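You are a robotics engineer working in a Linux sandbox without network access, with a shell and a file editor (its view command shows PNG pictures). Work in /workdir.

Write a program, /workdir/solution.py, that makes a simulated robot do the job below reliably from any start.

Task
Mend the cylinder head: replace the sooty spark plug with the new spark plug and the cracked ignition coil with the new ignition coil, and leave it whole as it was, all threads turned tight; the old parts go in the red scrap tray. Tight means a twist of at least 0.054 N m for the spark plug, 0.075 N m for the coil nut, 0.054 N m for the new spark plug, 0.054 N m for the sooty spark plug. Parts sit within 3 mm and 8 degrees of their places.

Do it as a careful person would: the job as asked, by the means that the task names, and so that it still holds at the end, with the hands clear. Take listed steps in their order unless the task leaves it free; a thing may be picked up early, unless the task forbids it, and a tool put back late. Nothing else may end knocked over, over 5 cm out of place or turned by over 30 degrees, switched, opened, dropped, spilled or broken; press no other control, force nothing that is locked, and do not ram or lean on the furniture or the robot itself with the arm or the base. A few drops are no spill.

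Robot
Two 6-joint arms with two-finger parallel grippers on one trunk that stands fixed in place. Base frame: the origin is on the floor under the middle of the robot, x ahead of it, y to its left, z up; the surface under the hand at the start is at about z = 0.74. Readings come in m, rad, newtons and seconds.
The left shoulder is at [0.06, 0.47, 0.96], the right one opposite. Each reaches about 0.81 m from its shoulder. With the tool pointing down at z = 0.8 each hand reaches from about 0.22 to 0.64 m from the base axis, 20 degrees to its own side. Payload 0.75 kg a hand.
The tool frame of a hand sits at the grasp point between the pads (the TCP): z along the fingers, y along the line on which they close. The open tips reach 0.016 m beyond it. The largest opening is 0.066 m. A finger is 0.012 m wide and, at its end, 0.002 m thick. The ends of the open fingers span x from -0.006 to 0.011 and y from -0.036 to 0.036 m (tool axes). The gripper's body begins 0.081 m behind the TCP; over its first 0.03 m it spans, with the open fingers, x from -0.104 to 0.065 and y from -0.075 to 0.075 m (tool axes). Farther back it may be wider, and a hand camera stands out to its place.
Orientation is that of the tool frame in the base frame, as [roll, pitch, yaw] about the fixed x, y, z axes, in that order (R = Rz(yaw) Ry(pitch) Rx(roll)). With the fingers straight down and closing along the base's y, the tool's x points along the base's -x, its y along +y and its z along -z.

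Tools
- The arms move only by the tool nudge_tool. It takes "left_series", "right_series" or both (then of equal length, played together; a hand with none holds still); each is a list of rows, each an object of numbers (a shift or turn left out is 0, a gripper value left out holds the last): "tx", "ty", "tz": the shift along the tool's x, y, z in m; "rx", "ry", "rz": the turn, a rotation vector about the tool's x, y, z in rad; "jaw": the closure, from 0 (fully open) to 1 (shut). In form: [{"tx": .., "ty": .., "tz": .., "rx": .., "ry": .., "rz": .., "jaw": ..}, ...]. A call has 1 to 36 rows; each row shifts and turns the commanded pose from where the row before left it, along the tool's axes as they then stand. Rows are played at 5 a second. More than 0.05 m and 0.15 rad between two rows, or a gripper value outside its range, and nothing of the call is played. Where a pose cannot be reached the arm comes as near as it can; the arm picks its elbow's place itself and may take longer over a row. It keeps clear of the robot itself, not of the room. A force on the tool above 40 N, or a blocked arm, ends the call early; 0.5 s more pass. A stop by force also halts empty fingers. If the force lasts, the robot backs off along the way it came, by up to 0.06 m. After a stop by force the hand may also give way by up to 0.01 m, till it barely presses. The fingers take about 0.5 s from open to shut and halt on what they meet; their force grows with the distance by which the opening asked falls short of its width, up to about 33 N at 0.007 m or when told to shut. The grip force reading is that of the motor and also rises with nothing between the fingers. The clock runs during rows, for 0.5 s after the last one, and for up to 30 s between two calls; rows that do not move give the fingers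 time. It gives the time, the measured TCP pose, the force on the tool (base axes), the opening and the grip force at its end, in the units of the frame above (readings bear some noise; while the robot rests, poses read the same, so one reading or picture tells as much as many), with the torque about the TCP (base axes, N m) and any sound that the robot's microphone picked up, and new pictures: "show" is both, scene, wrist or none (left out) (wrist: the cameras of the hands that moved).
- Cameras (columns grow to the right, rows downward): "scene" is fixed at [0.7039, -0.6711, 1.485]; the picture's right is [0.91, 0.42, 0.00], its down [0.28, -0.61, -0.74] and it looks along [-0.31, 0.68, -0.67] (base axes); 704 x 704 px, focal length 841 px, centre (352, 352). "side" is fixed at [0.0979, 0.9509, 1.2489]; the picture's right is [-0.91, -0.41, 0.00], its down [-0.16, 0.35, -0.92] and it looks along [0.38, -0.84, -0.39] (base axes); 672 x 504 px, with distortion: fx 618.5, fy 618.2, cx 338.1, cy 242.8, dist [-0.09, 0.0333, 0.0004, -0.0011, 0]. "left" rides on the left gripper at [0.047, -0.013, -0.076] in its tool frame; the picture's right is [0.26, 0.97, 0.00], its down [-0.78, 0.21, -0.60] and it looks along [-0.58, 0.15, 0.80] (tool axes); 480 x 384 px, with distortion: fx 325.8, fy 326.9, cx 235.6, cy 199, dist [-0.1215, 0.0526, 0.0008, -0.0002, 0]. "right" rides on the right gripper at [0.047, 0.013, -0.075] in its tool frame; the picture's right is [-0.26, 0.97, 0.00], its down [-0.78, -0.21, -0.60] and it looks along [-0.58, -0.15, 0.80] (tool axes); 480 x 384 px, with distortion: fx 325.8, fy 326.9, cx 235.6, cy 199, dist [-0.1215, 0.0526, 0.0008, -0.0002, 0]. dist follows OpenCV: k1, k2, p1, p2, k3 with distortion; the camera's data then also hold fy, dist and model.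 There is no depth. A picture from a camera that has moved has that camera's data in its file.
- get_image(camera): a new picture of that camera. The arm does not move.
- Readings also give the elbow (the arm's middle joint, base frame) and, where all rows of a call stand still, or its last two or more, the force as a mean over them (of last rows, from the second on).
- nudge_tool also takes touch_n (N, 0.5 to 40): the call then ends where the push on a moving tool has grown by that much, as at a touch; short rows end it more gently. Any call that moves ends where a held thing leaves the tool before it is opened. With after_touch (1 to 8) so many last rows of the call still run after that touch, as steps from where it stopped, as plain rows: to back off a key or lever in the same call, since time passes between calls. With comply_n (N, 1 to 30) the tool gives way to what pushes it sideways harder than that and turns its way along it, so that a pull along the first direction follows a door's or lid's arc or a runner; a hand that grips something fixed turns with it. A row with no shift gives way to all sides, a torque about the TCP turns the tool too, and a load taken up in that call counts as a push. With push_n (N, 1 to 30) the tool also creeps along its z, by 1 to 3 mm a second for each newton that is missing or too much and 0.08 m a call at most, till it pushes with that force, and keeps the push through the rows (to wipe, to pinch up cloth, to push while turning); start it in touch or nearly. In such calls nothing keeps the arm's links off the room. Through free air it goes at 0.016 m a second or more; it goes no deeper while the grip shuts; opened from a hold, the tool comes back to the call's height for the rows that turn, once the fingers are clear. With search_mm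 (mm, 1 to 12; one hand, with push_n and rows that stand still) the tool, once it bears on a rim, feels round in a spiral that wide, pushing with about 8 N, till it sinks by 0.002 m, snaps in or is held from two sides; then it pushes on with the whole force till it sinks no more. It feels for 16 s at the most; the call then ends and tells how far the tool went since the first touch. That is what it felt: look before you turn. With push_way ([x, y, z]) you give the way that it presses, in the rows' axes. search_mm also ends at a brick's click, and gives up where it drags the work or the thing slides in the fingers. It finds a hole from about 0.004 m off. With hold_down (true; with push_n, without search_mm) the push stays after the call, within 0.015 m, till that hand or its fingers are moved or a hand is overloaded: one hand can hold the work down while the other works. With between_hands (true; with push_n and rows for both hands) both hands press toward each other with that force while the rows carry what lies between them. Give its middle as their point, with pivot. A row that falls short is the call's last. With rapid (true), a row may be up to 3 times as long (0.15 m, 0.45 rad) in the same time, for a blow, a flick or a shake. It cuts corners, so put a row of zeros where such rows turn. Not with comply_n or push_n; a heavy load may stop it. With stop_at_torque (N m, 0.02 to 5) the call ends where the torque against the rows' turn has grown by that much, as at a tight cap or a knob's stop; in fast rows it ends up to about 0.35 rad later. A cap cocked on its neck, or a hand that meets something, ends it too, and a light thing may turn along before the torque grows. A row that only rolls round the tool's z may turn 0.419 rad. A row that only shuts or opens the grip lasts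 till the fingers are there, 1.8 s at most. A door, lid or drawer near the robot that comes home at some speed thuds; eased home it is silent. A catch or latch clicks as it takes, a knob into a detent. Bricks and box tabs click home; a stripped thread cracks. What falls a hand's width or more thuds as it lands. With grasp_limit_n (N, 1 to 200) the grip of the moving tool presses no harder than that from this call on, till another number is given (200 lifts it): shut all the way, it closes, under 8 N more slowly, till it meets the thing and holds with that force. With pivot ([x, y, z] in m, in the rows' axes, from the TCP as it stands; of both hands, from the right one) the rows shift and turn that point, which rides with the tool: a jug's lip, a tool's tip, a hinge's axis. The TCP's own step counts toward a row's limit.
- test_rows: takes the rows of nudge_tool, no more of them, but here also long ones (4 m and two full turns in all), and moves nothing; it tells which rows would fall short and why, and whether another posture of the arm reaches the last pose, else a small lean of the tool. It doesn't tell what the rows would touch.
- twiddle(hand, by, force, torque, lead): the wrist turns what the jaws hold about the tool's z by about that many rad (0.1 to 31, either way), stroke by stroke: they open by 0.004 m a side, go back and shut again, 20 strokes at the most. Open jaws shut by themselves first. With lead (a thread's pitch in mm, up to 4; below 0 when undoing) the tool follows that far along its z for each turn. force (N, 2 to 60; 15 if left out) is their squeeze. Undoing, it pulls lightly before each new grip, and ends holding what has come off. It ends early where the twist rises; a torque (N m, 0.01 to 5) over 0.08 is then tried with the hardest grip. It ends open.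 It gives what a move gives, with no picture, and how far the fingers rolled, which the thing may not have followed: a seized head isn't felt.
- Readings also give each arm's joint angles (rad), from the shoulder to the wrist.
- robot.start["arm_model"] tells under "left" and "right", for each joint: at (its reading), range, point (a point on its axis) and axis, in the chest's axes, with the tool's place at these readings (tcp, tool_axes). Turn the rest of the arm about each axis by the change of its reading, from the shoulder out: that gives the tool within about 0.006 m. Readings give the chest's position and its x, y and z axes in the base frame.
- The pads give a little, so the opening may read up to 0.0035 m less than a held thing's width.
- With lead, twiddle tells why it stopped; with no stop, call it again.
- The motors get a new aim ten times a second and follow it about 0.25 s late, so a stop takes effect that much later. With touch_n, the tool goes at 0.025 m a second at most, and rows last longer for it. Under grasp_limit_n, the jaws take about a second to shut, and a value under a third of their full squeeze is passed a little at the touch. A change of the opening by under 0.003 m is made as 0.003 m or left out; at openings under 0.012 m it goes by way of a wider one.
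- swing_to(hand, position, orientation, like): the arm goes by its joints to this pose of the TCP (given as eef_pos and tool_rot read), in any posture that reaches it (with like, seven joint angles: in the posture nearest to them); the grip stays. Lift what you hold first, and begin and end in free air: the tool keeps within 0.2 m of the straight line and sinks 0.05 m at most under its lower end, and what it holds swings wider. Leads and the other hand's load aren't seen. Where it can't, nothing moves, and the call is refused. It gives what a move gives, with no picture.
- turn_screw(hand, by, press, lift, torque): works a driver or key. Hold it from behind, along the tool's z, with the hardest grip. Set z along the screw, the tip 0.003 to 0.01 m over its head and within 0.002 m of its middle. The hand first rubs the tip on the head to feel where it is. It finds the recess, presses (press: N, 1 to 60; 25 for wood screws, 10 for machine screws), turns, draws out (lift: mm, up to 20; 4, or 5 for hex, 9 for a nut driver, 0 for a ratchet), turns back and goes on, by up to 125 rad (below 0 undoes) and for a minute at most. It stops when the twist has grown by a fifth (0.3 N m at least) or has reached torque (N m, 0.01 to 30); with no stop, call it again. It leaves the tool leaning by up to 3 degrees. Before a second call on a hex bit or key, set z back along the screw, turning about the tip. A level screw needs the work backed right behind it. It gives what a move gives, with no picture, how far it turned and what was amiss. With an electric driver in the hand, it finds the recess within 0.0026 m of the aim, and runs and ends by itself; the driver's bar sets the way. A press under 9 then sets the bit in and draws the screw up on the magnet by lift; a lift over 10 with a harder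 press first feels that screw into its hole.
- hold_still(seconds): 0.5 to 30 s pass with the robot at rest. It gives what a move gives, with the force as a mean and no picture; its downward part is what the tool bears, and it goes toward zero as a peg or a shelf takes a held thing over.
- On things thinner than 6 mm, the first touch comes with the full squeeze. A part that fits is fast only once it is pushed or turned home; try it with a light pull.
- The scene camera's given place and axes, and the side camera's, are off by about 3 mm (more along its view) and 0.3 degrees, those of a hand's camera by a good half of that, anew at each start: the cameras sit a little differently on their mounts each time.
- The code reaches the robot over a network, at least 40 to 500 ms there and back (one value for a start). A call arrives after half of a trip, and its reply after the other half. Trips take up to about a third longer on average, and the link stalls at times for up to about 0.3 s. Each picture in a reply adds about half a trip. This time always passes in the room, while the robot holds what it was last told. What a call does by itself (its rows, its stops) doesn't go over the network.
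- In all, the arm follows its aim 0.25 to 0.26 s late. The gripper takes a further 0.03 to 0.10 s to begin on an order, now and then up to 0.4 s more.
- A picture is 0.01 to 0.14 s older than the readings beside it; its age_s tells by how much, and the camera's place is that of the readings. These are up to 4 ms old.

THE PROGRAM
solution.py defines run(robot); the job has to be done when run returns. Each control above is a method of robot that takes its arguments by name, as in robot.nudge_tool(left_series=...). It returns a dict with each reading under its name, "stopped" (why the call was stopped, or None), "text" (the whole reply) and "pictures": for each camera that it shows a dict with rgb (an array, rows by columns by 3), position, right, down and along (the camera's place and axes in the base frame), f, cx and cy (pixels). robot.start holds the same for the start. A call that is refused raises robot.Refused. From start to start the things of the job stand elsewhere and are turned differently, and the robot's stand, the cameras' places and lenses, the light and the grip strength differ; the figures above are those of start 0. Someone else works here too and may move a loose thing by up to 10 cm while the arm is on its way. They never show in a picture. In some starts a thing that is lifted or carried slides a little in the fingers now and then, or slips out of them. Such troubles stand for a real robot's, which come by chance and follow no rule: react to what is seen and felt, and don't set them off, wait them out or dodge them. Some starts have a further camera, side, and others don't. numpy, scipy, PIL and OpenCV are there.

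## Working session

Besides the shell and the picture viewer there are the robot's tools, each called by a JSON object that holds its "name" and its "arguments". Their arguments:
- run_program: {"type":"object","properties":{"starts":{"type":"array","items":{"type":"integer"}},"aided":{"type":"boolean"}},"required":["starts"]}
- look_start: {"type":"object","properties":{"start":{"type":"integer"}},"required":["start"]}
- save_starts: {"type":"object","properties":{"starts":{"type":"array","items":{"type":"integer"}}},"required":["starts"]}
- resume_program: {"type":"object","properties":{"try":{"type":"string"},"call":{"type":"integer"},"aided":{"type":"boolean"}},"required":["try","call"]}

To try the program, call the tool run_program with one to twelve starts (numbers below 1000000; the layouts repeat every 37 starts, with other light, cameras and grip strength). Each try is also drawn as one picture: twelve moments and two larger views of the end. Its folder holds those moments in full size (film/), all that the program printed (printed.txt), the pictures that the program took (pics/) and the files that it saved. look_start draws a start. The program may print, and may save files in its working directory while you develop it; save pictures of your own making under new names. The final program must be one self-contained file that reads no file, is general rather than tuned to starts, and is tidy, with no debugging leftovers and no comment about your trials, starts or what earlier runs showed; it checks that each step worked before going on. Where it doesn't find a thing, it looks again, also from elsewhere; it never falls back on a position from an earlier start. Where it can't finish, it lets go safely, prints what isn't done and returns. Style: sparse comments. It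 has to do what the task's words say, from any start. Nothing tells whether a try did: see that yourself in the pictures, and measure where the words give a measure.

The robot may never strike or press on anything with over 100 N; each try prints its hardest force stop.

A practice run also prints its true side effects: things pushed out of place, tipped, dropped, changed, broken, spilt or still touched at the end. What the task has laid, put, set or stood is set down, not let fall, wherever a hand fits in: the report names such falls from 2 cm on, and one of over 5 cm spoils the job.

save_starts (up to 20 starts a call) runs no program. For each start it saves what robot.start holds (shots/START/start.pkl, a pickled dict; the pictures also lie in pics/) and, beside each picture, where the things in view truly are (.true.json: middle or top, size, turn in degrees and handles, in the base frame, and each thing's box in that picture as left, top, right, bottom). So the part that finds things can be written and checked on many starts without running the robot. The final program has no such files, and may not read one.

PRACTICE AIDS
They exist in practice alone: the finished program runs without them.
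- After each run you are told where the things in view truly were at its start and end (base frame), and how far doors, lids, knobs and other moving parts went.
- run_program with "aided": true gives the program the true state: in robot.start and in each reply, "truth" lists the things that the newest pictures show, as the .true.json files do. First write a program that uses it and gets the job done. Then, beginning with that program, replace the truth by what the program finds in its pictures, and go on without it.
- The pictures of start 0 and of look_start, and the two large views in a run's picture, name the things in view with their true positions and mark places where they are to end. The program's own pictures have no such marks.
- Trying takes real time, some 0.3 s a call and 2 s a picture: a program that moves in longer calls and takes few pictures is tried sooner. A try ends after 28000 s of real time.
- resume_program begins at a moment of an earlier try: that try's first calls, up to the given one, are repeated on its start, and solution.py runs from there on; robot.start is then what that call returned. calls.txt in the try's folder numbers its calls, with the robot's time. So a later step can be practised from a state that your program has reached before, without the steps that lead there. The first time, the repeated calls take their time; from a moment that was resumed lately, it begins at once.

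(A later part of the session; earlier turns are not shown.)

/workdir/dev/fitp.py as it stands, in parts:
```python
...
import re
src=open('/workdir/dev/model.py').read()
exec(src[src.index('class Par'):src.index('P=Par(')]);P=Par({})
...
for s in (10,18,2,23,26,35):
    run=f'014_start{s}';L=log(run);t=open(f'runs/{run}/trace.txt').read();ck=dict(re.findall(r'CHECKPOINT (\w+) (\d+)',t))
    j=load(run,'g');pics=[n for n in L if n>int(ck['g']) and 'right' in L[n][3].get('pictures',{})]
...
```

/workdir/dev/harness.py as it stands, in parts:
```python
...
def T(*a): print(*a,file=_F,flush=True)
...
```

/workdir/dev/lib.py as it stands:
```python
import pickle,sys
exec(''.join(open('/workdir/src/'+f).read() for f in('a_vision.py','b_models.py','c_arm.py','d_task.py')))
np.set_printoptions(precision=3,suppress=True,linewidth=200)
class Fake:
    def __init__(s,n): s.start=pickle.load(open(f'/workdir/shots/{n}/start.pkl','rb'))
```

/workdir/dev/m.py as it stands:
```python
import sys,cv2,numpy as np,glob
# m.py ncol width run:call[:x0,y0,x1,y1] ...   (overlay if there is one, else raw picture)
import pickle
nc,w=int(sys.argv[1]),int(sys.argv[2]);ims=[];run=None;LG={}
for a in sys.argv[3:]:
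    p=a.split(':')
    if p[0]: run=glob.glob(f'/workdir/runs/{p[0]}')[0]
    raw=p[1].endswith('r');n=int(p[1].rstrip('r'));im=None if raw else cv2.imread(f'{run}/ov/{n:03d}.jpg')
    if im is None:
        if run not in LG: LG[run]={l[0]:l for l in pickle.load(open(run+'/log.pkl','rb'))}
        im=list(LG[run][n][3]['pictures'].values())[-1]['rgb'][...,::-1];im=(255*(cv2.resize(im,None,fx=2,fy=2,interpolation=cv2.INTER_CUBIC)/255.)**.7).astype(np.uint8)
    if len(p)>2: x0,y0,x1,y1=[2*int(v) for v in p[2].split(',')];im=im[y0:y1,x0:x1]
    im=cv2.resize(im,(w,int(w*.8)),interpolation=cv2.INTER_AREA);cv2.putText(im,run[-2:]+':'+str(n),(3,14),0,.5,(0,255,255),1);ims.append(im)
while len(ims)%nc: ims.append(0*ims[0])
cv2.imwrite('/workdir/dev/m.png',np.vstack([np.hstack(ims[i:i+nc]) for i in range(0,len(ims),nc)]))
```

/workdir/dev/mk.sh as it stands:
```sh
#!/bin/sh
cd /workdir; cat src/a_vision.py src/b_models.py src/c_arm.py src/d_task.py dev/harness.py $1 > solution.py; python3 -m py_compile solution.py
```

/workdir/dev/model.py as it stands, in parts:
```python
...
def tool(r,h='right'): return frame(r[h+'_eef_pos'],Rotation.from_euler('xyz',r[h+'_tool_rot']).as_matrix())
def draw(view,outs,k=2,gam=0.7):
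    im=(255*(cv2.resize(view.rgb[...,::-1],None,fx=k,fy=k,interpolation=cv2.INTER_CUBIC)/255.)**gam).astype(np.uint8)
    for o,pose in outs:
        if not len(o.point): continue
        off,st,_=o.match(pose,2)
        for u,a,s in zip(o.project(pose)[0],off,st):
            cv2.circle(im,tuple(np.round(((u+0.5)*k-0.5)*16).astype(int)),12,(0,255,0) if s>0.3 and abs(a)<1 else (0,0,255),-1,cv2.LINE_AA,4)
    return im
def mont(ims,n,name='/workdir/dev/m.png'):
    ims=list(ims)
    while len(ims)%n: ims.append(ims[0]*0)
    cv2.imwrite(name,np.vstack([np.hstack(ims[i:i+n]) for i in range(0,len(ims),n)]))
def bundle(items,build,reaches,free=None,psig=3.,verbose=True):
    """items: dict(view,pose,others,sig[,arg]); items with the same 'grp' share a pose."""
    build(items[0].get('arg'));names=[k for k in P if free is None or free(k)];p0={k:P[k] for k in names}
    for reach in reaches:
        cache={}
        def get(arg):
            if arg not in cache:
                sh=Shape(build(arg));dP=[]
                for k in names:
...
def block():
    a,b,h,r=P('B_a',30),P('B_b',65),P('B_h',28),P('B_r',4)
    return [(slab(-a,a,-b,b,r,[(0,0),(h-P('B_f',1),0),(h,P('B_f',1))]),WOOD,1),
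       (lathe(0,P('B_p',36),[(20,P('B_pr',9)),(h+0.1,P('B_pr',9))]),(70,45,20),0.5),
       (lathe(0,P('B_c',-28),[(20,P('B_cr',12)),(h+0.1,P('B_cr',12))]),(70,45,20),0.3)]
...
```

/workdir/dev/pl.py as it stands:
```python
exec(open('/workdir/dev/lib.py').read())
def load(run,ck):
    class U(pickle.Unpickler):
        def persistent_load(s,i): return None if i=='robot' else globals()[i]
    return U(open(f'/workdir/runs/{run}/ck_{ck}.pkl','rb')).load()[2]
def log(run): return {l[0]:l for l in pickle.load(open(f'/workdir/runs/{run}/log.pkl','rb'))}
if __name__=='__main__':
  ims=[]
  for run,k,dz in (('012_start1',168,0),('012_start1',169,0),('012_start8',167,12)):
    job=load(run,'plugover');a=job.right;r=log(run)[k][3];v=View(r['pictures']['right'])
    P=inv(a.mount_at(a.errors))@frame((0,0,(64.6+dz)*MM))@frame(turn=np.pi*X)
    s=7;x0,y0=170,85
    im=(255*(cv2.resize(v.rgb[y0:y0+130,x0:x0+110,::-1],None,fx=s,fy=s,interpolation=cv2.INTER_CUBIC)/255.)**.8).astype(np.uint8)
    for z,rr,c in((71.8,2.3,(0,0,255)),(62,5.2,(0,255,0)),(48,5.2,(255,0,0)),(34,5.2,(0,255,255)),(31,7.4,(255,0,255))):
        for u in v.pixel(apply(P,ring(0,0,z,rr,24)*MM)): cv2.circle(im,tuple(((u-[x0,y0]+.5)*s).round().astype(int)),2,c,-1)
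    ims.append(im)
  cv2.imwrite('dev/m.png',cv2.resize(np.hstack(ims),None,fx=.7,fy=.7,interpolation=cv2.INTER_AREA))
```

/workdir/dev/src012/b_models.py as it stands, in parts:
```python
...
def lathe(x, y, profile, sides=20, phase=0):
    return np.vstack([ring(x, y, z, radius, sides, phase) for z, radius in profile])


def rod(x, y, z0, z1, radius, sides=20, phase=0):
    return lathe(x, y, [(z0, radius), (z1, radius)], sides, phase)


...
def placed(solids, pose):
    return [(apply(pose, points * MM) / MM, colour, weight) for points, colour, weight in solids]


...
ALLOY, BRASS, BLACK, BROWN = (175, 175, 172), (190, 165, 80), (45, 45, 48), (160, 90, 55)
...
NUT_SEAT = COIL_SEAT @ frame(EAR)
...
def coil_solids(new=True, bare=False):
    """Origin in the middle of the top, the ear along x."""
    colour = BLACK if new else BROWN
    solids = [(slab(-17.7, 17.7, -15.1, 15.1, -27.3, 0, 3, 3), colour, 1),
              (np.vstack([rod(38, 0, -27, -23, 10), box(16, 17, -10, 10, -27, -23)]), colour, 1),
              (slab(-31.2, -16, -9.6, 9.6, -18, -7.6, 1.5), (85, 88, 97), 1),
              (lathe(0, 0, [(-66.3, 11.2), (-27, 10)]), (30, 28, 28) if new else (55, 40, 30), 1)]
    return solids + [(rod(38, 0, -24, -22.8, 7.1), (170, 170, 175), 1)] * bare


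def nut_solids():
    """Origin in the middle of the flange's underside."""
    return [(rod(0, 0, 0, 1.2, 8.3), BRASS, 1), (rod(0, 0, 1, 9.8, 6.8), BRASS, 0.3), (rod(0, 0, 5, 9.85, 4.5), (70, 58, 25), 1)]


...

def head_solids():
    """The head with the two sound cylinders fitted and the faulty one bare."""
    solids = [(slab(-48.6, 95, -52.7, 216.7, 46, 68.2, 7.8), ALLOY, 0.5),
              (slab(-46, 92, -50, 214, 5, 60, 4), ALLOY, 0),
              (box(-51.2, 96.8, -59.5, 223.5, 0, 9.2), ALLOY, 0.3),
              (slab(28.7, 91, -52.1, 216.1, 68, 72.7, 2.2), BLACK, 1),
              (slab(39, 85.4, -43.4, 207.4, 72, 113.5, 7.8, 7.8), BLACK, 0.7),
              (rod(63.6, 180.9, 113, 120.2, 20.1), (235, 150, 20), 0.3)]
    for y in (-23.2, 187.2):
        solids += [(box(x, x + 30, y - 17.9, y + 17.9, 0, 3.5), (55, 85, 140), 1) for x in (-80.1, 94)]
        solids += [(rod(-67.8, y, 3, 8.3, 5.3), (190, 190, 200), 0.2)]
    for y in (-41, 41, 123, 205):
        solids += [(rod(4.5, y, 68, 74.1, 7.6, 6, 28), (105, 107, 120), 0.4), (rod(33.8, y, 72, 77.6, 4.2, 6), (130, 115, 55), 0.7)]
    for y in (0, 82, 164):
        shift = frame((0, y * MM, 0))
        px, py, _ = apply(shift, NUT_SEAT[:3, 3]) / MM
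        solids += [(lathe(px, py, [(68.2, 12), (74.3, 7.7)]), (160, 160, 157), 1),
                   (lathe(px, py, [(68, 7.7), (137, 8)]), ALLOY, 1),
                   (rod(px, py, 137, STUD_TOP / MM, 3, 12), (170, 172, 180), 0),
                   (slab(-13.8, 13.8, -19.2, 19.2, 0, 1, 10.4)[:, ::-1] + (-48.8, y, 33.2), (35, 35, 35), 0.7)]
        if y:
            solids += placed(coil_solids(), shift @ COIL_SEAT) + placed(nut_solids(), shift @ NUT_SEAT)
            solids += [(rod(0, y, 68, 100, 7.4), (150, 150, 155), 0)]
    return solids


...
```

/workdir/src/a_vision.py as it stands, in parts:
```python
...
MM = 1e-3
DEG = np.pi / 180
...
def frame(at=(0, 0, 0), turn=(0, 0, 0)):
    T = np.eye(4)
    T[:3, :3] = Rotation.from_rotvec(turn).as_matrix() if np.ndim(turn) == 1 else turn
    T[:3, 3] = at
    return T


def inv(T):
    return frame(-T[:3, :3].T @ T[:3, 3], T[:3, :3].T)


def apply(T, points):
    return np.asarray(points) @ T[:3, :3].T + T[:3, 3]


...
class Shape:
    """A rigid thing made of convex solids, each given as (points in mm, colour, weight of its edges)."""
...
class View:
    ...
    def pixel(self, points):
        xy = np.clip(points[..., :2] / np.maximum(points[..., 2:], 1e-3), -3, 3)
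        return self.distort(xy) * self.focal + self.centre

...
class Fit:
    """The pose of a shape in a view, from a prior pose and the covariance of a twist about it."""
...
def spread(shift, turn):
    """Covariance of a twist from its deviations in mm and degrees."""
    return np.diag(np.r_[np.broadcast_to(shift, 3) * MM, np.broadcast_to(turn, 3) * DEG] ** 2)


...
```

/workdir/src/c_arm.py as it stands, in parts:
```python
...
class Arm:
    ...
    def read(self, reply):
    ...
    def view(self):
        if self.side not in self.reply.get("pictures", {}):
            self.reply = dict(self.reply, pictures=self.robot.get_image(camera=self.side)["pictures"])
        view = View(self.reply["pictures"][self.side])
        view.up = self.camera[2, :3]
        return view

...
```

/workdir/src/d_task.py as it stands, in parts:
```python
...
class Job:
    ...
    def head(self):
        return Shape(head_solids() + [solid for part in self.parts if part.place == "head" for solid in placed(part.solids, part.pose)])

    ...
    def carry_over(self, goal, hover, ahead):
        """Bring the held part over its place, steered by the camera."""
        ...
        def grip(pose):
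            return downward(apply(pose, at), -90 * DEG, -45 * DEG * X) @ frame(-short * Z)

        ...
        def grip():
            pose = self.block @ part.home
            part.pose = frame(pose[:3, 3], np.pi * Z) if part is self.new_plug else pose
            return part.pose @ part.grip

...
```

View /workdir/dev/m.png

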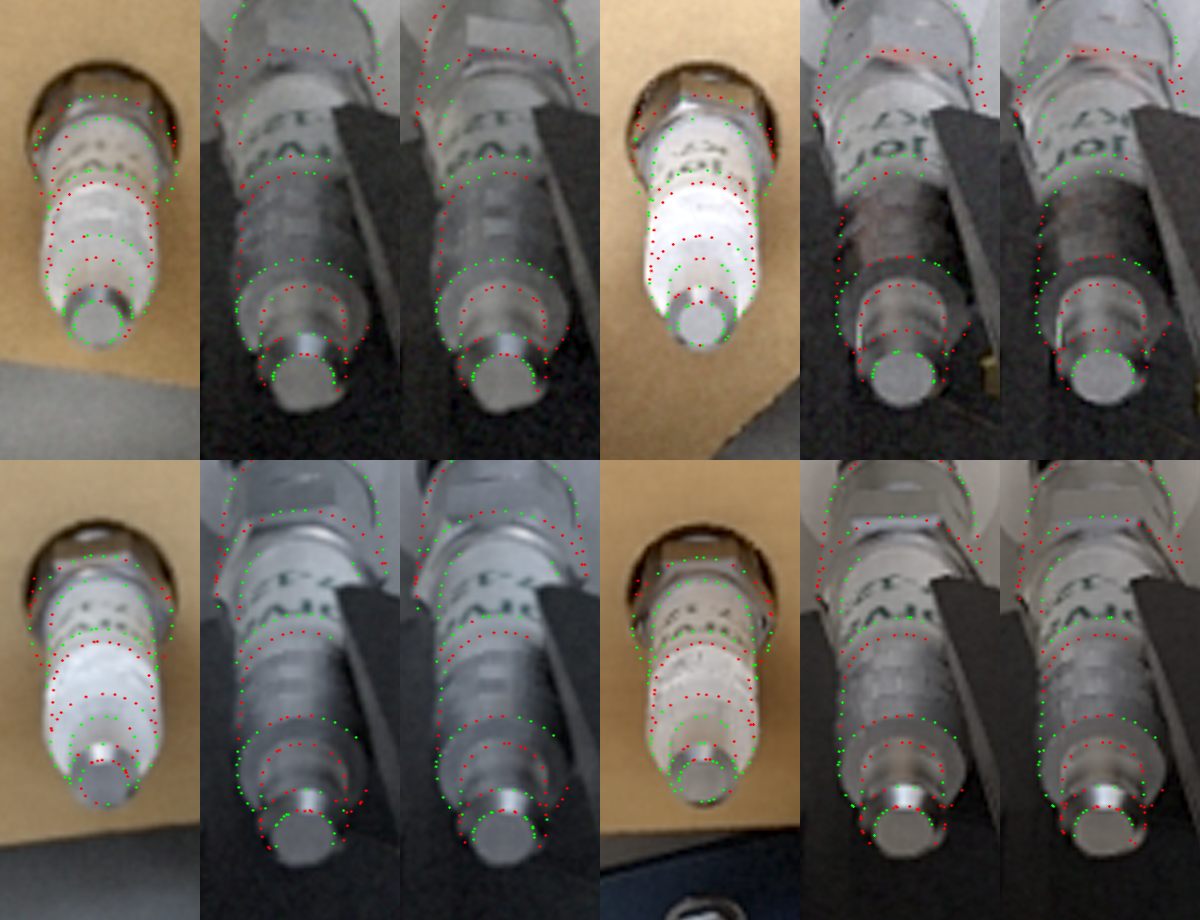

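```bash
cd /workdir; for s in 10 18 2 23 26 35; do echo == $s $(head -1 runs/014_start$s/trace.txt | grep -o "RST<[^>]*>"); grep -B3 "footprint" runs/014_start$s/trace.txt | grep "footprint\|^#.* L " | sed 's/  */ /g' | cut -c1-50 | tr '\n' ';'; echo; done; grep -n "discard" runs/014_start10/trace.txt | cut -c1-130 | head -12;  python3 - <<'E'
__name__='x';exec(open('/workdir/dev/pl.py').read())
L=log('014_start10')
print([k for k in L if 'left' in L[k][3].get('pictures',{})])
E
```

```text
== 10 RST<-43,362,15 y-90 t0>
 footprint [ -7.9 -131.8 0. ] -25 1.23;#18 53s L find_tray 9r g66.0 F[-1 0 -1] T0.01; footprint [-40.2 371.3 0. ] 0 0.81; footprint [ 274.6 -392.4 0. ] 50 0.39;#82 254s L discard 12r g17.8 F[-1 1 0] T0.0 CIC<-8; footprint [-46. 362.4 0. ] 0 0.69;#83 258s L discard 8r g17.8 F[0 0 0] T0.01 CIC<-44; footprint [-69.2 385.7 0. ] -90 0.44;#132 389s L discard 12r g13.9 F[-1 0 1] T-0.01 SSP; footprint [-47.5 364.5 0. ] 0 0.59;#133 393s L discard 9r g13.9 F[ 0 -1 0] T-0.01 SSP; footprint [-41.6 363.8 0. ] 0 0.42;
== 18 RST<-43,362,15 y-90 t0>
 footprint [-107.2 -86.1 0. ] 30 0.94;#18 48s L find_tray 9r g65.6 F[ 2 -1 0] T0.01; footprint [-44.4 362. 0. ] 0 1.27; footprint [149.8 -91.6 0. ] 0 0.39;#85 233s L discard 14r g19.4 F[ 0 0 -1] T0.02 CIC<; footprint [-44.7 362.8 0. ] 0 0.68;#86 236s L discard 8r g19.4 F[2 0 0] T0.02 CIC<-44; footprint [-42.5 359.7 0. ] 0 0.42;#135 355s L discard 14r g14.6 F[-1 0 0] T-0.03 SSP; footprint [-44.9 362.6 0. ] 0 0.73;#136 358s L discard 9r g14.6 F[0 0 0] T0.04 SSP<-4; footprint [-41.4 362.7 0. ] 0 0.42;
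== 2 RST<-43,362,15 y-90 t0>
 footprint [-142.2 -118.8 0. ] 10 0.85;#18 47s L find_tray 9r g66.1 F[ 0 -1 0] T-0.01; footprint [-41.6 363.7 0. ] 0 1.26; footprint [ 250.5 -312.9 0. ] 55 0.48;#82 227s L discard 14r g19.4 F[-1 1 0] T0.0 CIC<-8; footprint [-44.2 364.5 0. ] 0 0.68;#83 230s L discard 8r g19.4 F[ 0 0 -1] T0.02 CIC<-; footprint [-43.6 363.6 0. ] 0 0.47;#144 366s L discard 14r g12.8 F[1 0 0] T-0.01 SSP<; footprint [-46.3 364.7 0. ] 0 0.74;#145 370s L discard 9r g12.8 F[1 0 0] T0.05 SSP<-4; footprint [-43.4 364.5 0. ] 0 0.44;
== 23 RST<-43,362,15 y-90 t0>
 footprint [-157.5 -66.8 0. ] -5 1.23;#18 49s L find_tray 9r g66.1 F[0 0 0] T0.04; footprint [-45.3 366.6 0. ] 0 1.21; footprint [ 130.4 -126.2 0. ] -90 0.39;#78 229s L discard 13r g17.9 F[-1 0 -1] T-0.01 CIC; footprint [-45. 363.2 0. ] 0 0.63;#79 232s L discard 8r g17.6 F[-3 1 0] T0.0 CIC<-43; footprint [-47.2 377.6 0. ] -65 0.41;#128 354s L discard 14r g13.4 F[-2 1 0] T-0.02 SSP; footprint [-44.9 363.5 0. ] 0 0.70;#129 357s L discard 9r g13.4 F[0 0 0] T0.0 SSP<-44; footprint [-43.7 363.3 0. ] 0 0.34;
== 26 RST<-43,362,15 y-90 t0>
 footprint [-132.7 -42.1 0. ] -15 1.17;#18 49s L find_tray 9r g65.6 F[ 1 -2 1] T-0.01; footprint [-43.2 370.9 0. ] 0 1.14; footprint [112.9 -88.8 0. ] 0 0.40;#96 254s L discard 12r rapid=True g19.6 F[-2 2 0] ; footprint [-44.4 362.8 0. ] 0 0.65;#97 258s L discard 8r g19.6 F[-1 1 0] T0.06 CIC<-4; footprint [-70.7 386.1 0. ] -90 0.41;#146 377s L discard 12r rapid=True g13.3 F[-2 2 -1; footprint [-47.5 364. 0. ] 0 0.56;#147 381s L discard 9r g13.3 F[ 3 -3 0] T0.0 SSP<-; footprint [-41.4 361. 0. ] 0 0.42;
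== 35 RST<-43,362,15 y-90 t0>
 footprint [ 33.1 -214.2 0. ] 10 1.03;#18 47s L find_tray 9r g65.5 F[-1 0 -2] T-0.02; footprint [-38. 370.2 0. ] 0 1.01;#91 238s L discard 12r rapid=True g17.8 F[-1 1 0] ; footprint [-45.4 364.2 0. ] 0 0.64;#92 241s L discard 8r g17.8 F[ 2 -1 -1] T0.02 CIC<; footprint [-42.4 379.7 0. ] -60 0.44;#138 354s L discard 12r g13.6 F[ 1 -1 0] T-0.01 SS; footprint [-40.5 362.5 0. ] 0 0.73;#139 357s L discard 9r g13.3 F[0 0 0] T0.01 SSP<-4; footprint [-54.5 330.8 0. ] 70 0.39;
181:#82 254s L discard  12r g17.8 F[-1  1  0] T0.0 CIC<-81,412,220 y-140 t90>
184:#83 258s L discard  8r g17.8 F[0 0 0] T0.01 CIC<-44,399,91 y-140 t90>
187:#84 261s L discard  6r g17.8 F[-1  2  0] T0.0 CIC<-33,388,36 y-140 t90>
189:#85 263s L discard  6r g17.8 F[1 0 0] T0.03 CIC<-34,386,27 y-140 t90>
191:#86 264s L discard  4r g17.8 F[0 0 0] T0.0 CIC<-34,386,24 y-140 t90>
193:#87 266s L discard  5r g17.8 F[0 0 0] T0.01 CIC<-34,386,21 y-140 t90>
195:#88 268s L discard  4r g17.8 F[0 1 6] T0.01 CIC<-34,386,20 y-140 t90>
198:#89 269s L discard  1r g17.8 F[0 1 0] T-0.04
199:#90 270s L discard  1r g37.6 F[0 1 0] T0.0
200:#91 274s L discard  12r g37.6 F[ 1 -1  0] T-0.01
202:#92 277s R discard  12r g66.0 F[0 0 0] T0.02
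283:#132 389s L discard  12r g13.9 F[-1  0  1] T-0.01 SSP<-105,430,213 y40 t90>
[12, 13, 14, 15, 16, 17, 18, 74, 82, 83, 91, 127, 132, 133, 141]
```

```bash
cd /workdir; grep -h "#19[2-9]\|#20[0-9]\|Dropped" runs/014_start18/trace.txt | cut -c1-200; for d in runs/01[012]_*; do echo $d $(tail -3 $d/printed.txt | cut -c1-200); grep -l "thud" $d/trace.txt; grep "thud\|left the\|leaves" $d/trace.txt | cut -c1-260 | head -3; done 2>/dev/null
```

```text
#192 482s R fetch_spare  11r g66.0 F[1 1 0] T0.03
#193 485s R reach_for  10r g54.1 F[0 2 0] T0.03
#194 486s R reach_for  4r g54.1 F[2 0 0] T0.0
#195 488s R reach_for  4r g54.1 F[ 1  2 -1] T0.01
#196 490s R reach_for  8r g54.1 F[1 0 0] T0.02
#197 491s R reach_for  4r g54.1 F[ 1  2 -1] T0.03
#198 493s R fetch_spare  1r g29.2 F[0 0 0] T0.02 NIC<-92,-115,39 y-58 t0>
#199 495s R fetch_spare  9r g29.2 F[-1  0 -3] T0.01 NIC<-94,-117,81 y-58 t1> SB<-105,-87,14 y-58 t0>
#200 498s R carry_over  16r g0.0 F[-1 -2  0] T0.03 heard: thud stopped in row 7 (right hand): the held thing left the tool; the commanded pose is now the NIC<-12,-102,33 y-120 t180>
    raise Dropped("the %s slipped out of the fingers" % part.name)
<run_path>.Dropped: the new ignition coil slipped out of the fingers
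#201 499s R   5r g0.0 F[-1  0 -1] T-0.02
runs/010_start25 checkpoint nut5 80 checkpoint nutoff 144
runs/011_start10 File "solution.py", line 941, in hand_over raise Trouble("the left hand missed the " + part.name) <run_path>.Trouble: the left hand missed the cracked ignition coil
runs/011_start23 File "solution.py", line 855, in undo_nut raise Trouble("the nut could not be turned") <run_path>.Trouble: the nut could not be turned
runs/011_start25
runs/011_start8 File "solution.py", line 660, in go raise Trouble("the arm was stopped on its way: %s" % self.reply["stopped"]) <run_path>.Trouble: the arm was stopped on its way: stopped in row 1 (right hand): the force on the tool passed its limit at 40 N (the readings are from after the stop); the commanded pose is now the
runs/012_start1
runs/012_start10 grip = inv(part.pose) @ frame(0.012 NOTES.md __pycache__ dev pics runs shots solution.py src start0 Z) ^^^^^^^^^ AttributeError: 'NoneType' object has no attribute 'pose'
#81 244s R strokes  36r g0.0 F[0 1 3] T0.01 z164.1 r-0.38 stopped in row 36 (right hand): the held thing left the tool; the commanded pose is now th
runs/012_start23 File "solution.py", line 937, in undo_plug raise Trouble("the plug could not be turned") <run_path>.Trouble: the plug could not be turned
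#48 132s R strokes  36r g0.0 F[-1 -1  0] T0.0 z166.4 r0.49 stopped in row 16 (right hand): the held thing left the tool; the commanded pose is now th CN<-31,-22,149 y68 t0>
runs/012_start8
#195 498s R strokes  28r stop_=0.08 g0.0 F[1 1 1] T0.0 z134.8 r2.04 stopped in row 28 (right hand): the held thing left the tool; the commanded pose is now th NSP<0,0,94 y-71 t0>
```

```bash
cd /workdir; tail -30 runs/012_start10/trace.txt | grep "^#" | cut -c1-260; grep "^#" runs/011_start10/trace.txt | tail -12 | cut -c1-220
```

```text
#72 221s R strokes  36r g15.5 F[1 0 0] T0.01 z164.4 r-0.40 CN<-31,-21,153 y144 t1>
#73 222s R undo_nut  1r g15.5 F[0 1 0] T0.03 CN<-31,-22,153 y144 t1>
#74 224s R lifts  4r g15.5 F[ 0  0 -3] T-0.01 CN<-33,-23,156 y144 t1>
#75 225s R lifts  1r g15.5 F[0 0 0] T-0.03 CN<-32,-24,156 y144 t1>
#76 226s R undo_nut  1r g18.5 F[0 0 0] T0.01 NSP<10,-102,41 y-115 t0> CN<-72,-57,8 y-51 t94> SB<-4,-136,14 y-114 t0>
#77 228s R undo_nut  2r g18.5 F[0 1 2] T0.0 CN<-72,-57,8 y-51 t93>
#78 229s R undo_nut  2r g18.5 F[0 0 1] T-0.01
#79 230s R undo_nut  2r g18.5 F[0 0 2] T0.01
#80 231s R undo_nut  2r g18.5 F[0 0 0] T0.01
#81 244s R strokes  36r g0.0 F[0 1 3] T0.01 z164.1 r-0.38 stopped in row 36 (right hand): the held thing left the tool; the commanded pose is now th
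#82 245s R undo_nut  1r g19.1 F[0 0 0] T0.0
#83 246s R undo_nut  2r g19.1 F[ 0  0 -1] T0.03
#84 259s R strokes  36r g0.0 F[ 0 -1 -1] T0.04 z167.9 r-0.41
#85 260s R undo_nut  1r g0.0 F[ 0  1 -1] T0.0
#86 262s R lifts  4r g0.0 F[ 0  1 -2] T0.0
#54 175s R reach_for  2r g45.9 F[ 1  1 -1] T0.02
#55 176s R reach_for  2r g45.9 F[ 0  0 -2] T-0.01
#56 178s R pull_coil  1r g29.4 F[ 0  0 -3] T-0.02
#57 180s R pull_coil  8r g29.4 F[ 1  0 -4] T-0.02 heard: pop CIC<-5,-3,147 y-90 t0>
#58 182s R pull_coil  7r g29.4 F[-1  0 -2] T0.0 CIC<-5,-3,178 y-90 t0>
#59 185s R hand_over  10r g29.4 F[ 3  2 -2] T0.01 CIC<-89,2,225 y-125 t1>
#60 188s R hand_over  11r g29.4 F[-2 -2 -3] T0.07 CIC<-89,227,237 y-135 t45>
#61 193s L hand_over  14r g66.0 F[-2  1  0] T-0.08 CIC<-89,228,237 y-135 t45>
#62 195s L hand_over  4r g66.0 F[-1  3  0] T-0.07 CIC<-88,228,238 y-135 t45>
#63 196s L hand_over  2r g66.0 F[ 2 -2 -1] T-0.02
#64 197s L hand_over  2r g66.0 F[ 2 -2  0] T0.02
#65 199s L hand_over  1r g17.2 F[ 2 -2  0] T-0.06 CIC<-89,228,238 y-135 t45>
```

```bash
cd /workdir; python3 - <<'E'
import re,glob
for d in sorted(glob.glob('runs/014_*')):
    t=open(d+'/trace.txt').read()
    for a,b,name in (('g','h','plug'),('i','j','nut')):
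        if 'CHECKPOINT '+b not in t: continue
        s=t[t.index('CHECKPOINT '+a):t.index('CHECKPOINT '+b)]
        print(d[-2:],name,'strokes T',*re.findall(r'strokes .* T(\S+)',s),'| seat',*[f'{float(x):.2f}/{y}' for x,y in re.findall(r'twisting (\S+) (\S+)',s)])
    if 'CHECKPOINT j' in t: print('   over',*[f'{y}' for x,y in re.findall(r'twisting (\S+) (\S+)',t[t.index('CHECKPOINT j'):])])
E
grep -o "gripper_force: [0-9.]*" -h /dev/null; python3 - <<'E'
import pickle,glob,numpy as np
for d in sorted(glob.glob('/workdir/runs/014_*')):
    L=pickle.load(open(d+'/log.pkl','rb'));print(d[-2:],np.percentile([l[3]['right_gripper_force'] for l in L if 'right_gripper_force' in l[3]],[80,95]))
E
```

```text
10 plug strokes T -0.01 -0.03 0.02 0.02 0.04 | seat -0.06/-0.02 0.09/0.00 0.16/0.13 0.14/0.11
10 nut strokes T 0.02 0.06 0.03 0.05 0.03 0.02 0.02 -0.06 | seat 0.02/0.03 0.03/0.04 0.06/0.02 0.20/0.17 0.17/0.14
   over 0.13 0.14 0.33 0.35 0.38 0.27 0.24 0.09 0.05 0.09 0.15 0.17 -0.04 -0.04 -0.14 -0.13 -0.10 -0.09 -0.04 -0.04 -0.07 -0.06 -0.04 -0.01 -0.03 -0.01 -0.06 -0.02
18 plug strokes T 0.03 -0.02 0.03 0.05 0.04 | seat 0.05/-0.01 0.04/0.01 0.13/0.05 0.11/0.08
t2 plug strokes T -0.02 0.03 -0.02 -0.05 -0.01 | seat -0.01/0.03 0.01/0.03 0.04/0.03 0.07/0.08 0.14/0.14
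t2 nut strokes T 0.02 -0.01 0.05 0.01 -0.02 0.02 0.01 0.0 | seat 0.06/0.03 0.04/0.02 0.09/0.08 0.14/0.15 0.20/0.12
   over 0.11 0.19 0.33 0.32 0.28 0.28 0.22 0.04 0.07 0.09 0.15 0.09 0.05 0.01 -0.18 -0.15 -0.12 -0.11 -0.07 -0.06 -0.06 -0.05 -0.06 -0.03 -0.02 0.03 -0.04 -0.06
23 plug strokes T 0.0 0.0 0.03 0.01 0.02 | seat 0.05/0.03 0.07/0.04 0.20/0.16 0.16/0.07
23 nut strokes T 0.0 0.03 0.02 0.02 0.06 -0.01 -0.01 0.0 | seat 0.03/0.02 -0.02/0.03 -0.04/0.08 0.05/0.05 0.16/0.10 0.15/0.13
   over 0.00 -0.10 0.01 0.15 0.13 0.31 0.32 0.25 0.31 0.23 -0.04 0.02 0.03 0.07 -0.15 -0.13 -0.14 -0.13 -0.06 -0.05 0.00 -0.02 -0.03 -0.02 -0.05 0.00 -0.03 -0.06
26 plug strokes T 0.03 0.0 -0.01 0.02 0.03 | seat -0.03/0.03 0.03/0.06 0.09/0.09 0.16/0.17
26 nut strokes T 0.02 0.01 0.01 -0.02 0.04 0.01 -0.03 0.0 | seat -0.04/0.02 -0.04/0.03 0.09/0.06 0.15/0.12 0.14/0.15
   over 0.18 0.19 0.36 0.34 0.31 0.27 0.25 0.09 0.05 0.05 0.12 0.15 0.22 0.15 -0.10 -0.14 -0.12 -0.11 -0.11 -0.02 -0.05 -0.02 -0.04 -0.01 -0.04 -0.03 -0.05 -0.04
35 plug strokes T 0.03 0.01 -0.04 0.04 0.03 | seat 0.05/0.04 0.00/0.02 0.12/0.13 0.12/0.09
35 nut strokes T 0.01 0.01 0.01 0.03 0.04 0.0 0.04 0.01 | seat 0.00/0.05 0.01/0.02 0.04/0.02 0.13/0.13 0.06/0.16 0.36/0.33 0.45/0.34
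   over -0.02 0.14 0.29 0.35 0.35 0.26 0.28 0.14 0.03 0.09 0.11 0.17 0.22 0.11 -0.15 -0.13 -0.12 -0.11 -0.08 -0.04 -0.02 -0.01 -0.04 -0.04 0.03 -0.05 -0.02 -0.02
10 [33.16 33.5 ]
18 [33.  33.4]
t2 [33.   33.36]
23 [33.    33.325]
26 [33.  33.4]
35 [33.1 33.4]
```

```bash
cd /workdir; python3 dev/m.py 3 420 014_start10:127r:150,40,330,184 014_start10:141r:100,100,400,340 014_start2:153r:100,100,400,340 014_start2:152r:100,100,400,340 014_start18:201r 014_start10:18r 2>&1 | tail -1;  python3 dev/m.py 3 420 014_start10:127r:150,40,330,184 014_start10:141r:100,100,400,340 014_start2:152r:100,100,400,340 014_start10:74r:100,0,400,240 014_start18:201r 014_start10:18r
```

```text
IndexError: list index out of range
```

View /workdir/dev/m.png

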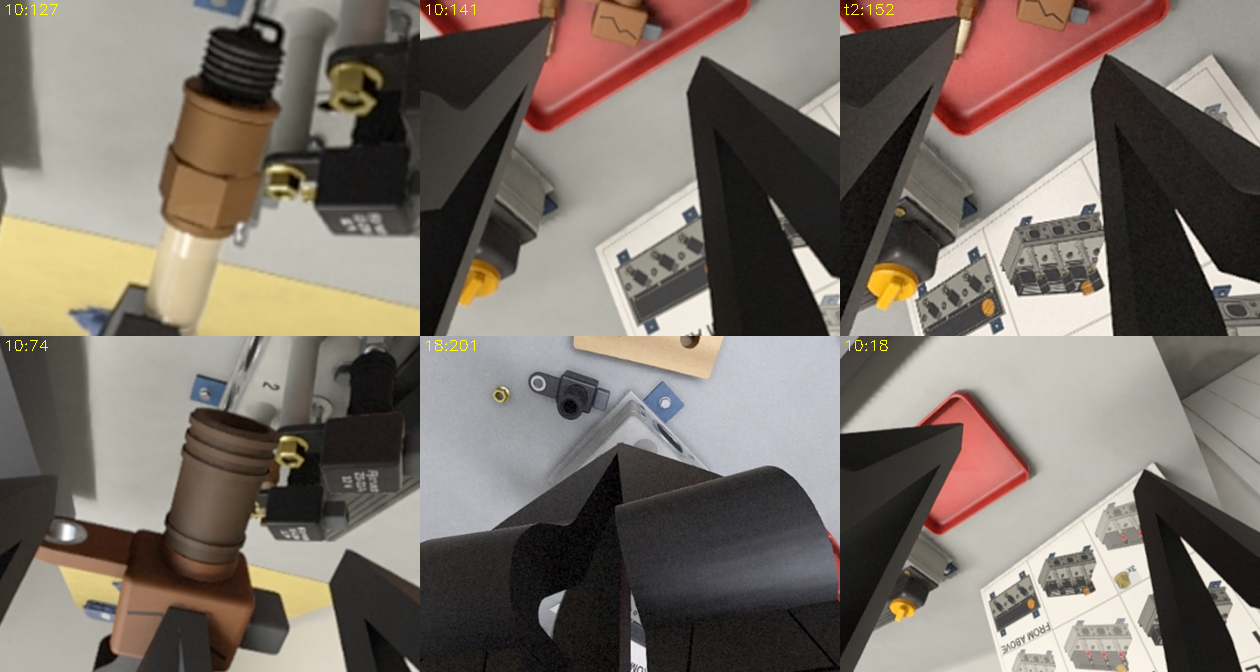

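```bash
cd /workdir; cp -r src dev/src014; python3 - <<'E'
import re
p='src/b_models.py';s=open(p).read()
a=s.index('def nut_solids');b=s.index('def head_solids')
s=s[:a]+'''def nut_solids(sides=6):
    """Origin in the middle of the flange's underside. More sides stand for a nut whose turn is not known."""
    return [(lathe(0, 0, [(0, 8.5), (1.4, 8.5), (2.8, 6.4)]), BRASS, 1),
            (rod(0, 0, 2, 10.4, 7.1 if sides == 6 else 6.7, sides), BRASS, 1 if sides == 6 else 0.3),
            (rod(0, 0, 5, 10.5, 4.7), (95, 80, 35), 1)]


def plug_solids(new=True):
    """Origin at the tip."""
    tip, steel, china = ((115, 115, 115),) * 2 + ((225, 225, 220),) if new else ((30, 28, 26), (115, 70, 35), (195, 175, 140))
    pieces = [(0, 3, 2, tip, 0), (2.5, 12, 5.6, tip, 0.5), (12, 22.5, 7.2, steel, 0.5), (22, 30, 7.6, steel, 0.5), (30, 31.5, 6.2, steel, 0.5),
              (31, 62.5, 5.15, china, 1), (62, 69.5, 3, steel, 0.5), (69, 70.6, 2.15, (170, 170, 170) if new else steel, 2)]
    return [(rod(0, 0, z0, z1, radius, 16), colour, weight) for z0, z1, radius, colour, weight in pieces]


'''+s[b:]
s=s.replace("placed(nut_solids(), shift @ NUT_SEAT)","placed(nut_solids(20), shift @ NUT_SEAT)")
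s=s.replace("(30, 28, 28) if new else (55, 40, 30)","(35, 35, 38) if new else (75, 58, 46)")
open(p,'w').write(s)
E
cat > dev/pl3.py <<'E'
__name__='x';exec(open('/workdir/dev/pl.py').read())
import re
np.set_printoptions(precision=1,suppress=True)
def held(a,shape,P,sig):
    fingers,hand=a.fingers();grip=inv(P)@frame(0.012*Z)
    lever = np.block([[grip[:3, :3], np.cross(grip[:3, 3], grip[:3, :3].T).T], [np.zeros((3, 3)), grip[:3, :3]]])
    cov=lever@spread(*sig)@lever.T;out=[]
    for dz in (0,-4,4,8):
        f=Fit(a.view(),shape,hand@frame(dz*MM*Z)@P,cov,[(fingers,hand),(job.head(),inv(a.camera))],reach=6);Q=inv(hand)@f.pose
        out.append(f'q{f.quality:.2f} x{Q[0,3]*1e3:.1f} z{Q[2,3]*1e3:.1f} t{Q[0,2]/DEG:.1f}')
    return ' | '.join(out)
for kind,ck,z,key,half in (('plug','g',67,'NSP',36),('nut','i',20.5,'CN',5)):
  for s in (10,18,2,23,26,35):
    run=f'014_start{s}';t=open(f'runs/{run}/trace.txt').read()
    if 'CHECKPOINT '+ck not in t: continue
    L=log(run);job=load(run,ck);job.nut.place=job.new_plug.place='x';a=job.right
    m=re.search(r'#(\d+) \d+s R carry_over.*'+key+r'<(\S+),(\S+),(\S+) .*\n +at \[(.*?)\]',t[t.index('CHECKPOINT '+ck):])
    a.read(L[int(m[1])][3]);tz=float(m[5].split()[2])-float(m[4])+half
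    print(kind,s,f'true z {tz:.1f}',held(a,Shape(plug_solids() if kind=='plug' else nut_solids()),frame((0,0,z*MM),np.pi*X),((.5,.3,3),(.3,.7,.5))))
E
python3 dev/pl3.py
```

```text
plug 10 true z 66.2 q0.23 x-0.3 z65.5 t0.4 | q0.45 x0.6 z64.8 t-0.9 | q0.32 x0.4 z70.5 t-0.1 | q0.32 x0.5 z74.2 t-0.5
plug 18 true z 67.3 q0.42 x-0.1 z66.2 t-0.4 | q0.43 x-0.4 z66.1 t-0.2 | q0.20 x0.2 z70.4 t0.0 | q0.35 x0.9 z75.0 t-1.0
plug 2 true z 68.4 q0.44 x-0.8 z66.0 t0.3 | q0.44 x-0.6 z65.7 t0.3 | q0.30 x1.2 z69.6 t-0.9 | q0.34 x-0.6 z74.4 t0.5
plug 23 true z 68.7 q0.44 x0.0 z68.1 t-0.2 | q0.24 x0.6 z63.7 t-0.5 | q0.35 x-0.1 z69.9 t0.4 | q0.37 x0.3 z74.6 t-0.2
plug 26 true z 68.2 q0.45 x-0.1 z66.8 t-0.4 | q0.50 x-0.6 z66.6 t0.1 | q0.41 x0.8 z72.2 t-0.6 | q0.28 x-0.3 z74.9 t0.3
plug 35 true z 68.7 q0.38 x0.3 z66.0 t-0.5 | q0.46 x-0.3 z65.7 t0.1 | q0.35 x0.3 z71.7 t0.0 | q0.23 x-0.7 z74.7 t0.8
nut 10 true z 20.9 q0.72 x-0.3 z20.6 t-0.2 | q0.70 x-0.2 z20.5 t-0.1 | q0.26 x0.4 z24.7 t0.2 | q0.28 x-0.1 z31.3 t0.3
nut 2 true z 19.5 q0.68 x-0.4 z19.2 t-0.3 | q0.68 x-0.3 z19.1 t-0.3 | q0.26 x0.5 z22.7 t-0.1 | q0.22 x0.5 z28.5 t-0.2
nut 23 true z 20.8 q0.59 x0.0 z20.3 t-0.7 | q0.58 x0.1 z20.2 t-0.9 | q0.23 x-0.1 z25.1 t0.2 | q0.17 x-0.3 z29.7 t0.1
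nut 26 true z 20.6 q0.72 x-0.5 z19.7 t-0.4 | q0.71 x-0.4 z19.7 t-0.3 | q0.32 x0.4 z23.6 t0.0 | q0.25 x0.1 z29.6 t-0.1
nut 35 true z 20.7 q0.51 x0.0 z20.3 t-0.6 | q0.56 x0.1 z20.1 t-0.6 | q0.17 x-0.4 z24.8 t0.2 | q0.25 x0.1 z30.9 t0.3
```

```bash
cd /workdir; cat > dev/pl4.py <<'E'
exec(open('/workdir/dev/pl3.py').read().split('for kind')[0])
src=open('/workdir/dev/model.py').read();exec(src[src.index('def draw('):src.index('def bundle(')])
ims=[];stat={}
for s in (10,18,2,23,26,35):
    run=f'014_start{s}';t=open(f'runs/{run}/trace.txt').read();L=log(run);job=load(run,'g');a=job.right
    m=re.search(r'#(\d+) \d+s R carry_over.*NSP<(\S+),(\S+),(\S+) .*\n +at \[(.*?)\]',t[t.index('CHECKPOINT g'):])
    a.read(L[int(m[1])][3]);fingers,hand=a.fingers();v=a.view()
    f=Fit(v,Shape(plug_solids()),hand@frame((0,0,(66.2+2*(s==23))*MM),np.pi*X),spread((.5,.3,1),(.3,.5,.1)),[(fingers,hand),(job.head(),inv(a.camera))],reach=3)
    im=draw(v,[(f.outline,f.pose)],k=4);c=(v.pixel(apply(f.pose,.047*Z))*4).astype(int);ims.append(im[c[1]-290:c[1]+290,c[0]-100:c[0]+100])
mont(ims,6)
E
python3 dev/pl4.py
```

```text
(no output)
```

View /workdir/dev/m.png

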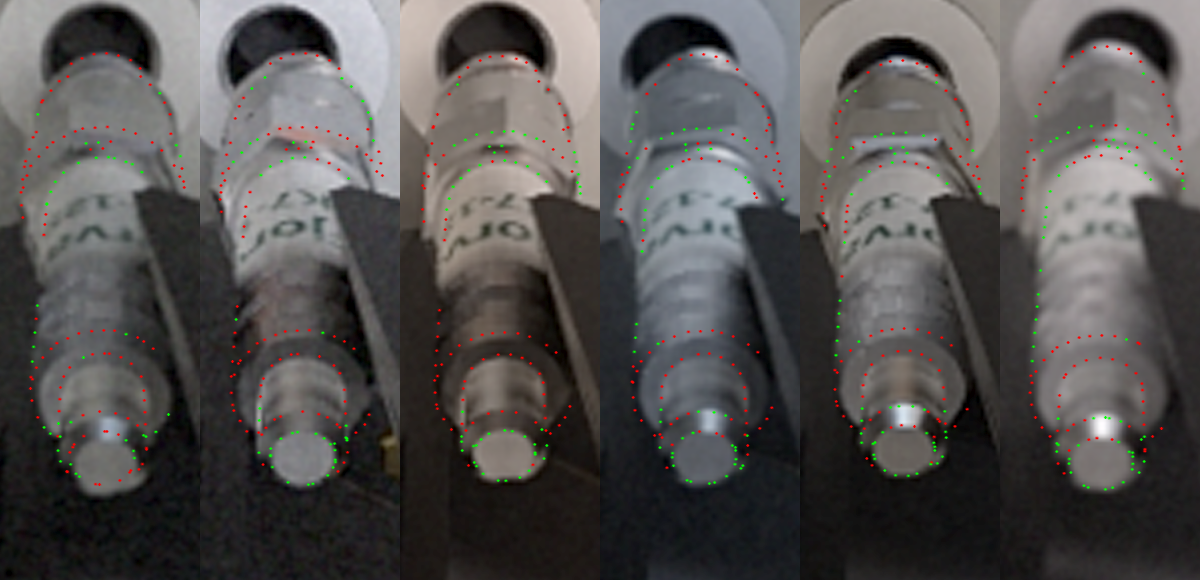

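```bash
cd /workdir; python3 - <<'E'
p='src/b_models.py';s=open(p).read()
a=s.index('def plug_solids');b=s.index('def head_solids')
s=s[:a]+'''def plug_solids(new=True):
    """Origin at the tip."""
    tip, steel, china = ((130,) * 3, (140,) * 3, (225, 225, 220)) if new else ((30, 28, 26), (115, 70, 35), (195, 175, 140))
    pieces = [(0, 3, 2, tip, 0), (2.5, 12, 5.6, tip, 0.4), (12, 22.5, 7.2, steel, 0.4), (22, 30, 7.6, steel, 0.2), (30, 31.5, 6.2, steel, 0.4),
              (62, 68, 2.9, china if new else steel, 0), (68, 69.8, 3, (60, 60, 60), 0), (69, 70.6, 2.15, steel, 2)]
    insulator = (lathe(0, 0, [(31, 5.3), (48, 5.3), (62.3, 4.75)], 16), china, 1)
    return [insulator] + [(rod(0, 0, z0, z1, radius, 16), colour, weight) for z0, z1, radius, colour, weight in pieces]


'''+s[b:]
s=s.replace('''(rod(63.6, 180.9, 113, 120.2, 20.1), (235, 150, 20), 0.3)]''','''(rod(63.6, 180.9, 113, 120.2, 20.1), (235, 150, 20), 0.3),
              (rod(0, 0, 66, 70, 6.2), (25, 25, 25), 0)]''')
open(p,'w').write(s)
E
python3 dev/pl3.py | grep plug; python3 dev/pl4.py
```

```text
plug 10 true z 66.2 q0.33 x-0.0 z66.8 t0.2 | q0.63 x0.3 z65.0 t-0.8 | q0.28 x-0.1 z71.9 t0.2 | q0.37 x0.5 z73.5 t-0.2
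plug 18 true z 67.3 q0.63 x-0.3 z66.6 t-0.6 | q0.63 x-0.2 z66.5 t-0.5 | q0.44 x0.1 z73.1 t-0.2 | q0.41 x-0.3 z74.8 t-0.0
plug 2 true z 68.4 q0.61 x-0.2 z66.3 t-0.3 | q0.59 x-0.2 z66.1 t-0.3 | q0.22 x-0.1 z70.5 t-0.0 | q0.37 x-0.4 z74.6 t0.1
plug 23 true z 68.7 q0.70 x0.5 z68.2 t-0.7 | q0.24 x-0.2 z64.6 t0.1 | q0.34 x0.0 z70.1 t0.3 | q0.39 x-0.1 z75.1 t0.3
plug 26 true z 68.2 q0.61 x-0.1 z66.9 t-0.5 | q0.63 x-0.1 z66.8 t-0.5 | q0.34 x0.9 z71.8 t-0.5 | q0.32 x0.4 z73.3 t-0.2
plug 35 true z 68.7 q0.57 x0.1 z66.0 t-0.5 | q0.59 x0.3 z65.8 t-0.5 | q0.33 x-0.2 z72.1 t0.5 | q0.33 x-0.4 z72.8 t0.5
```

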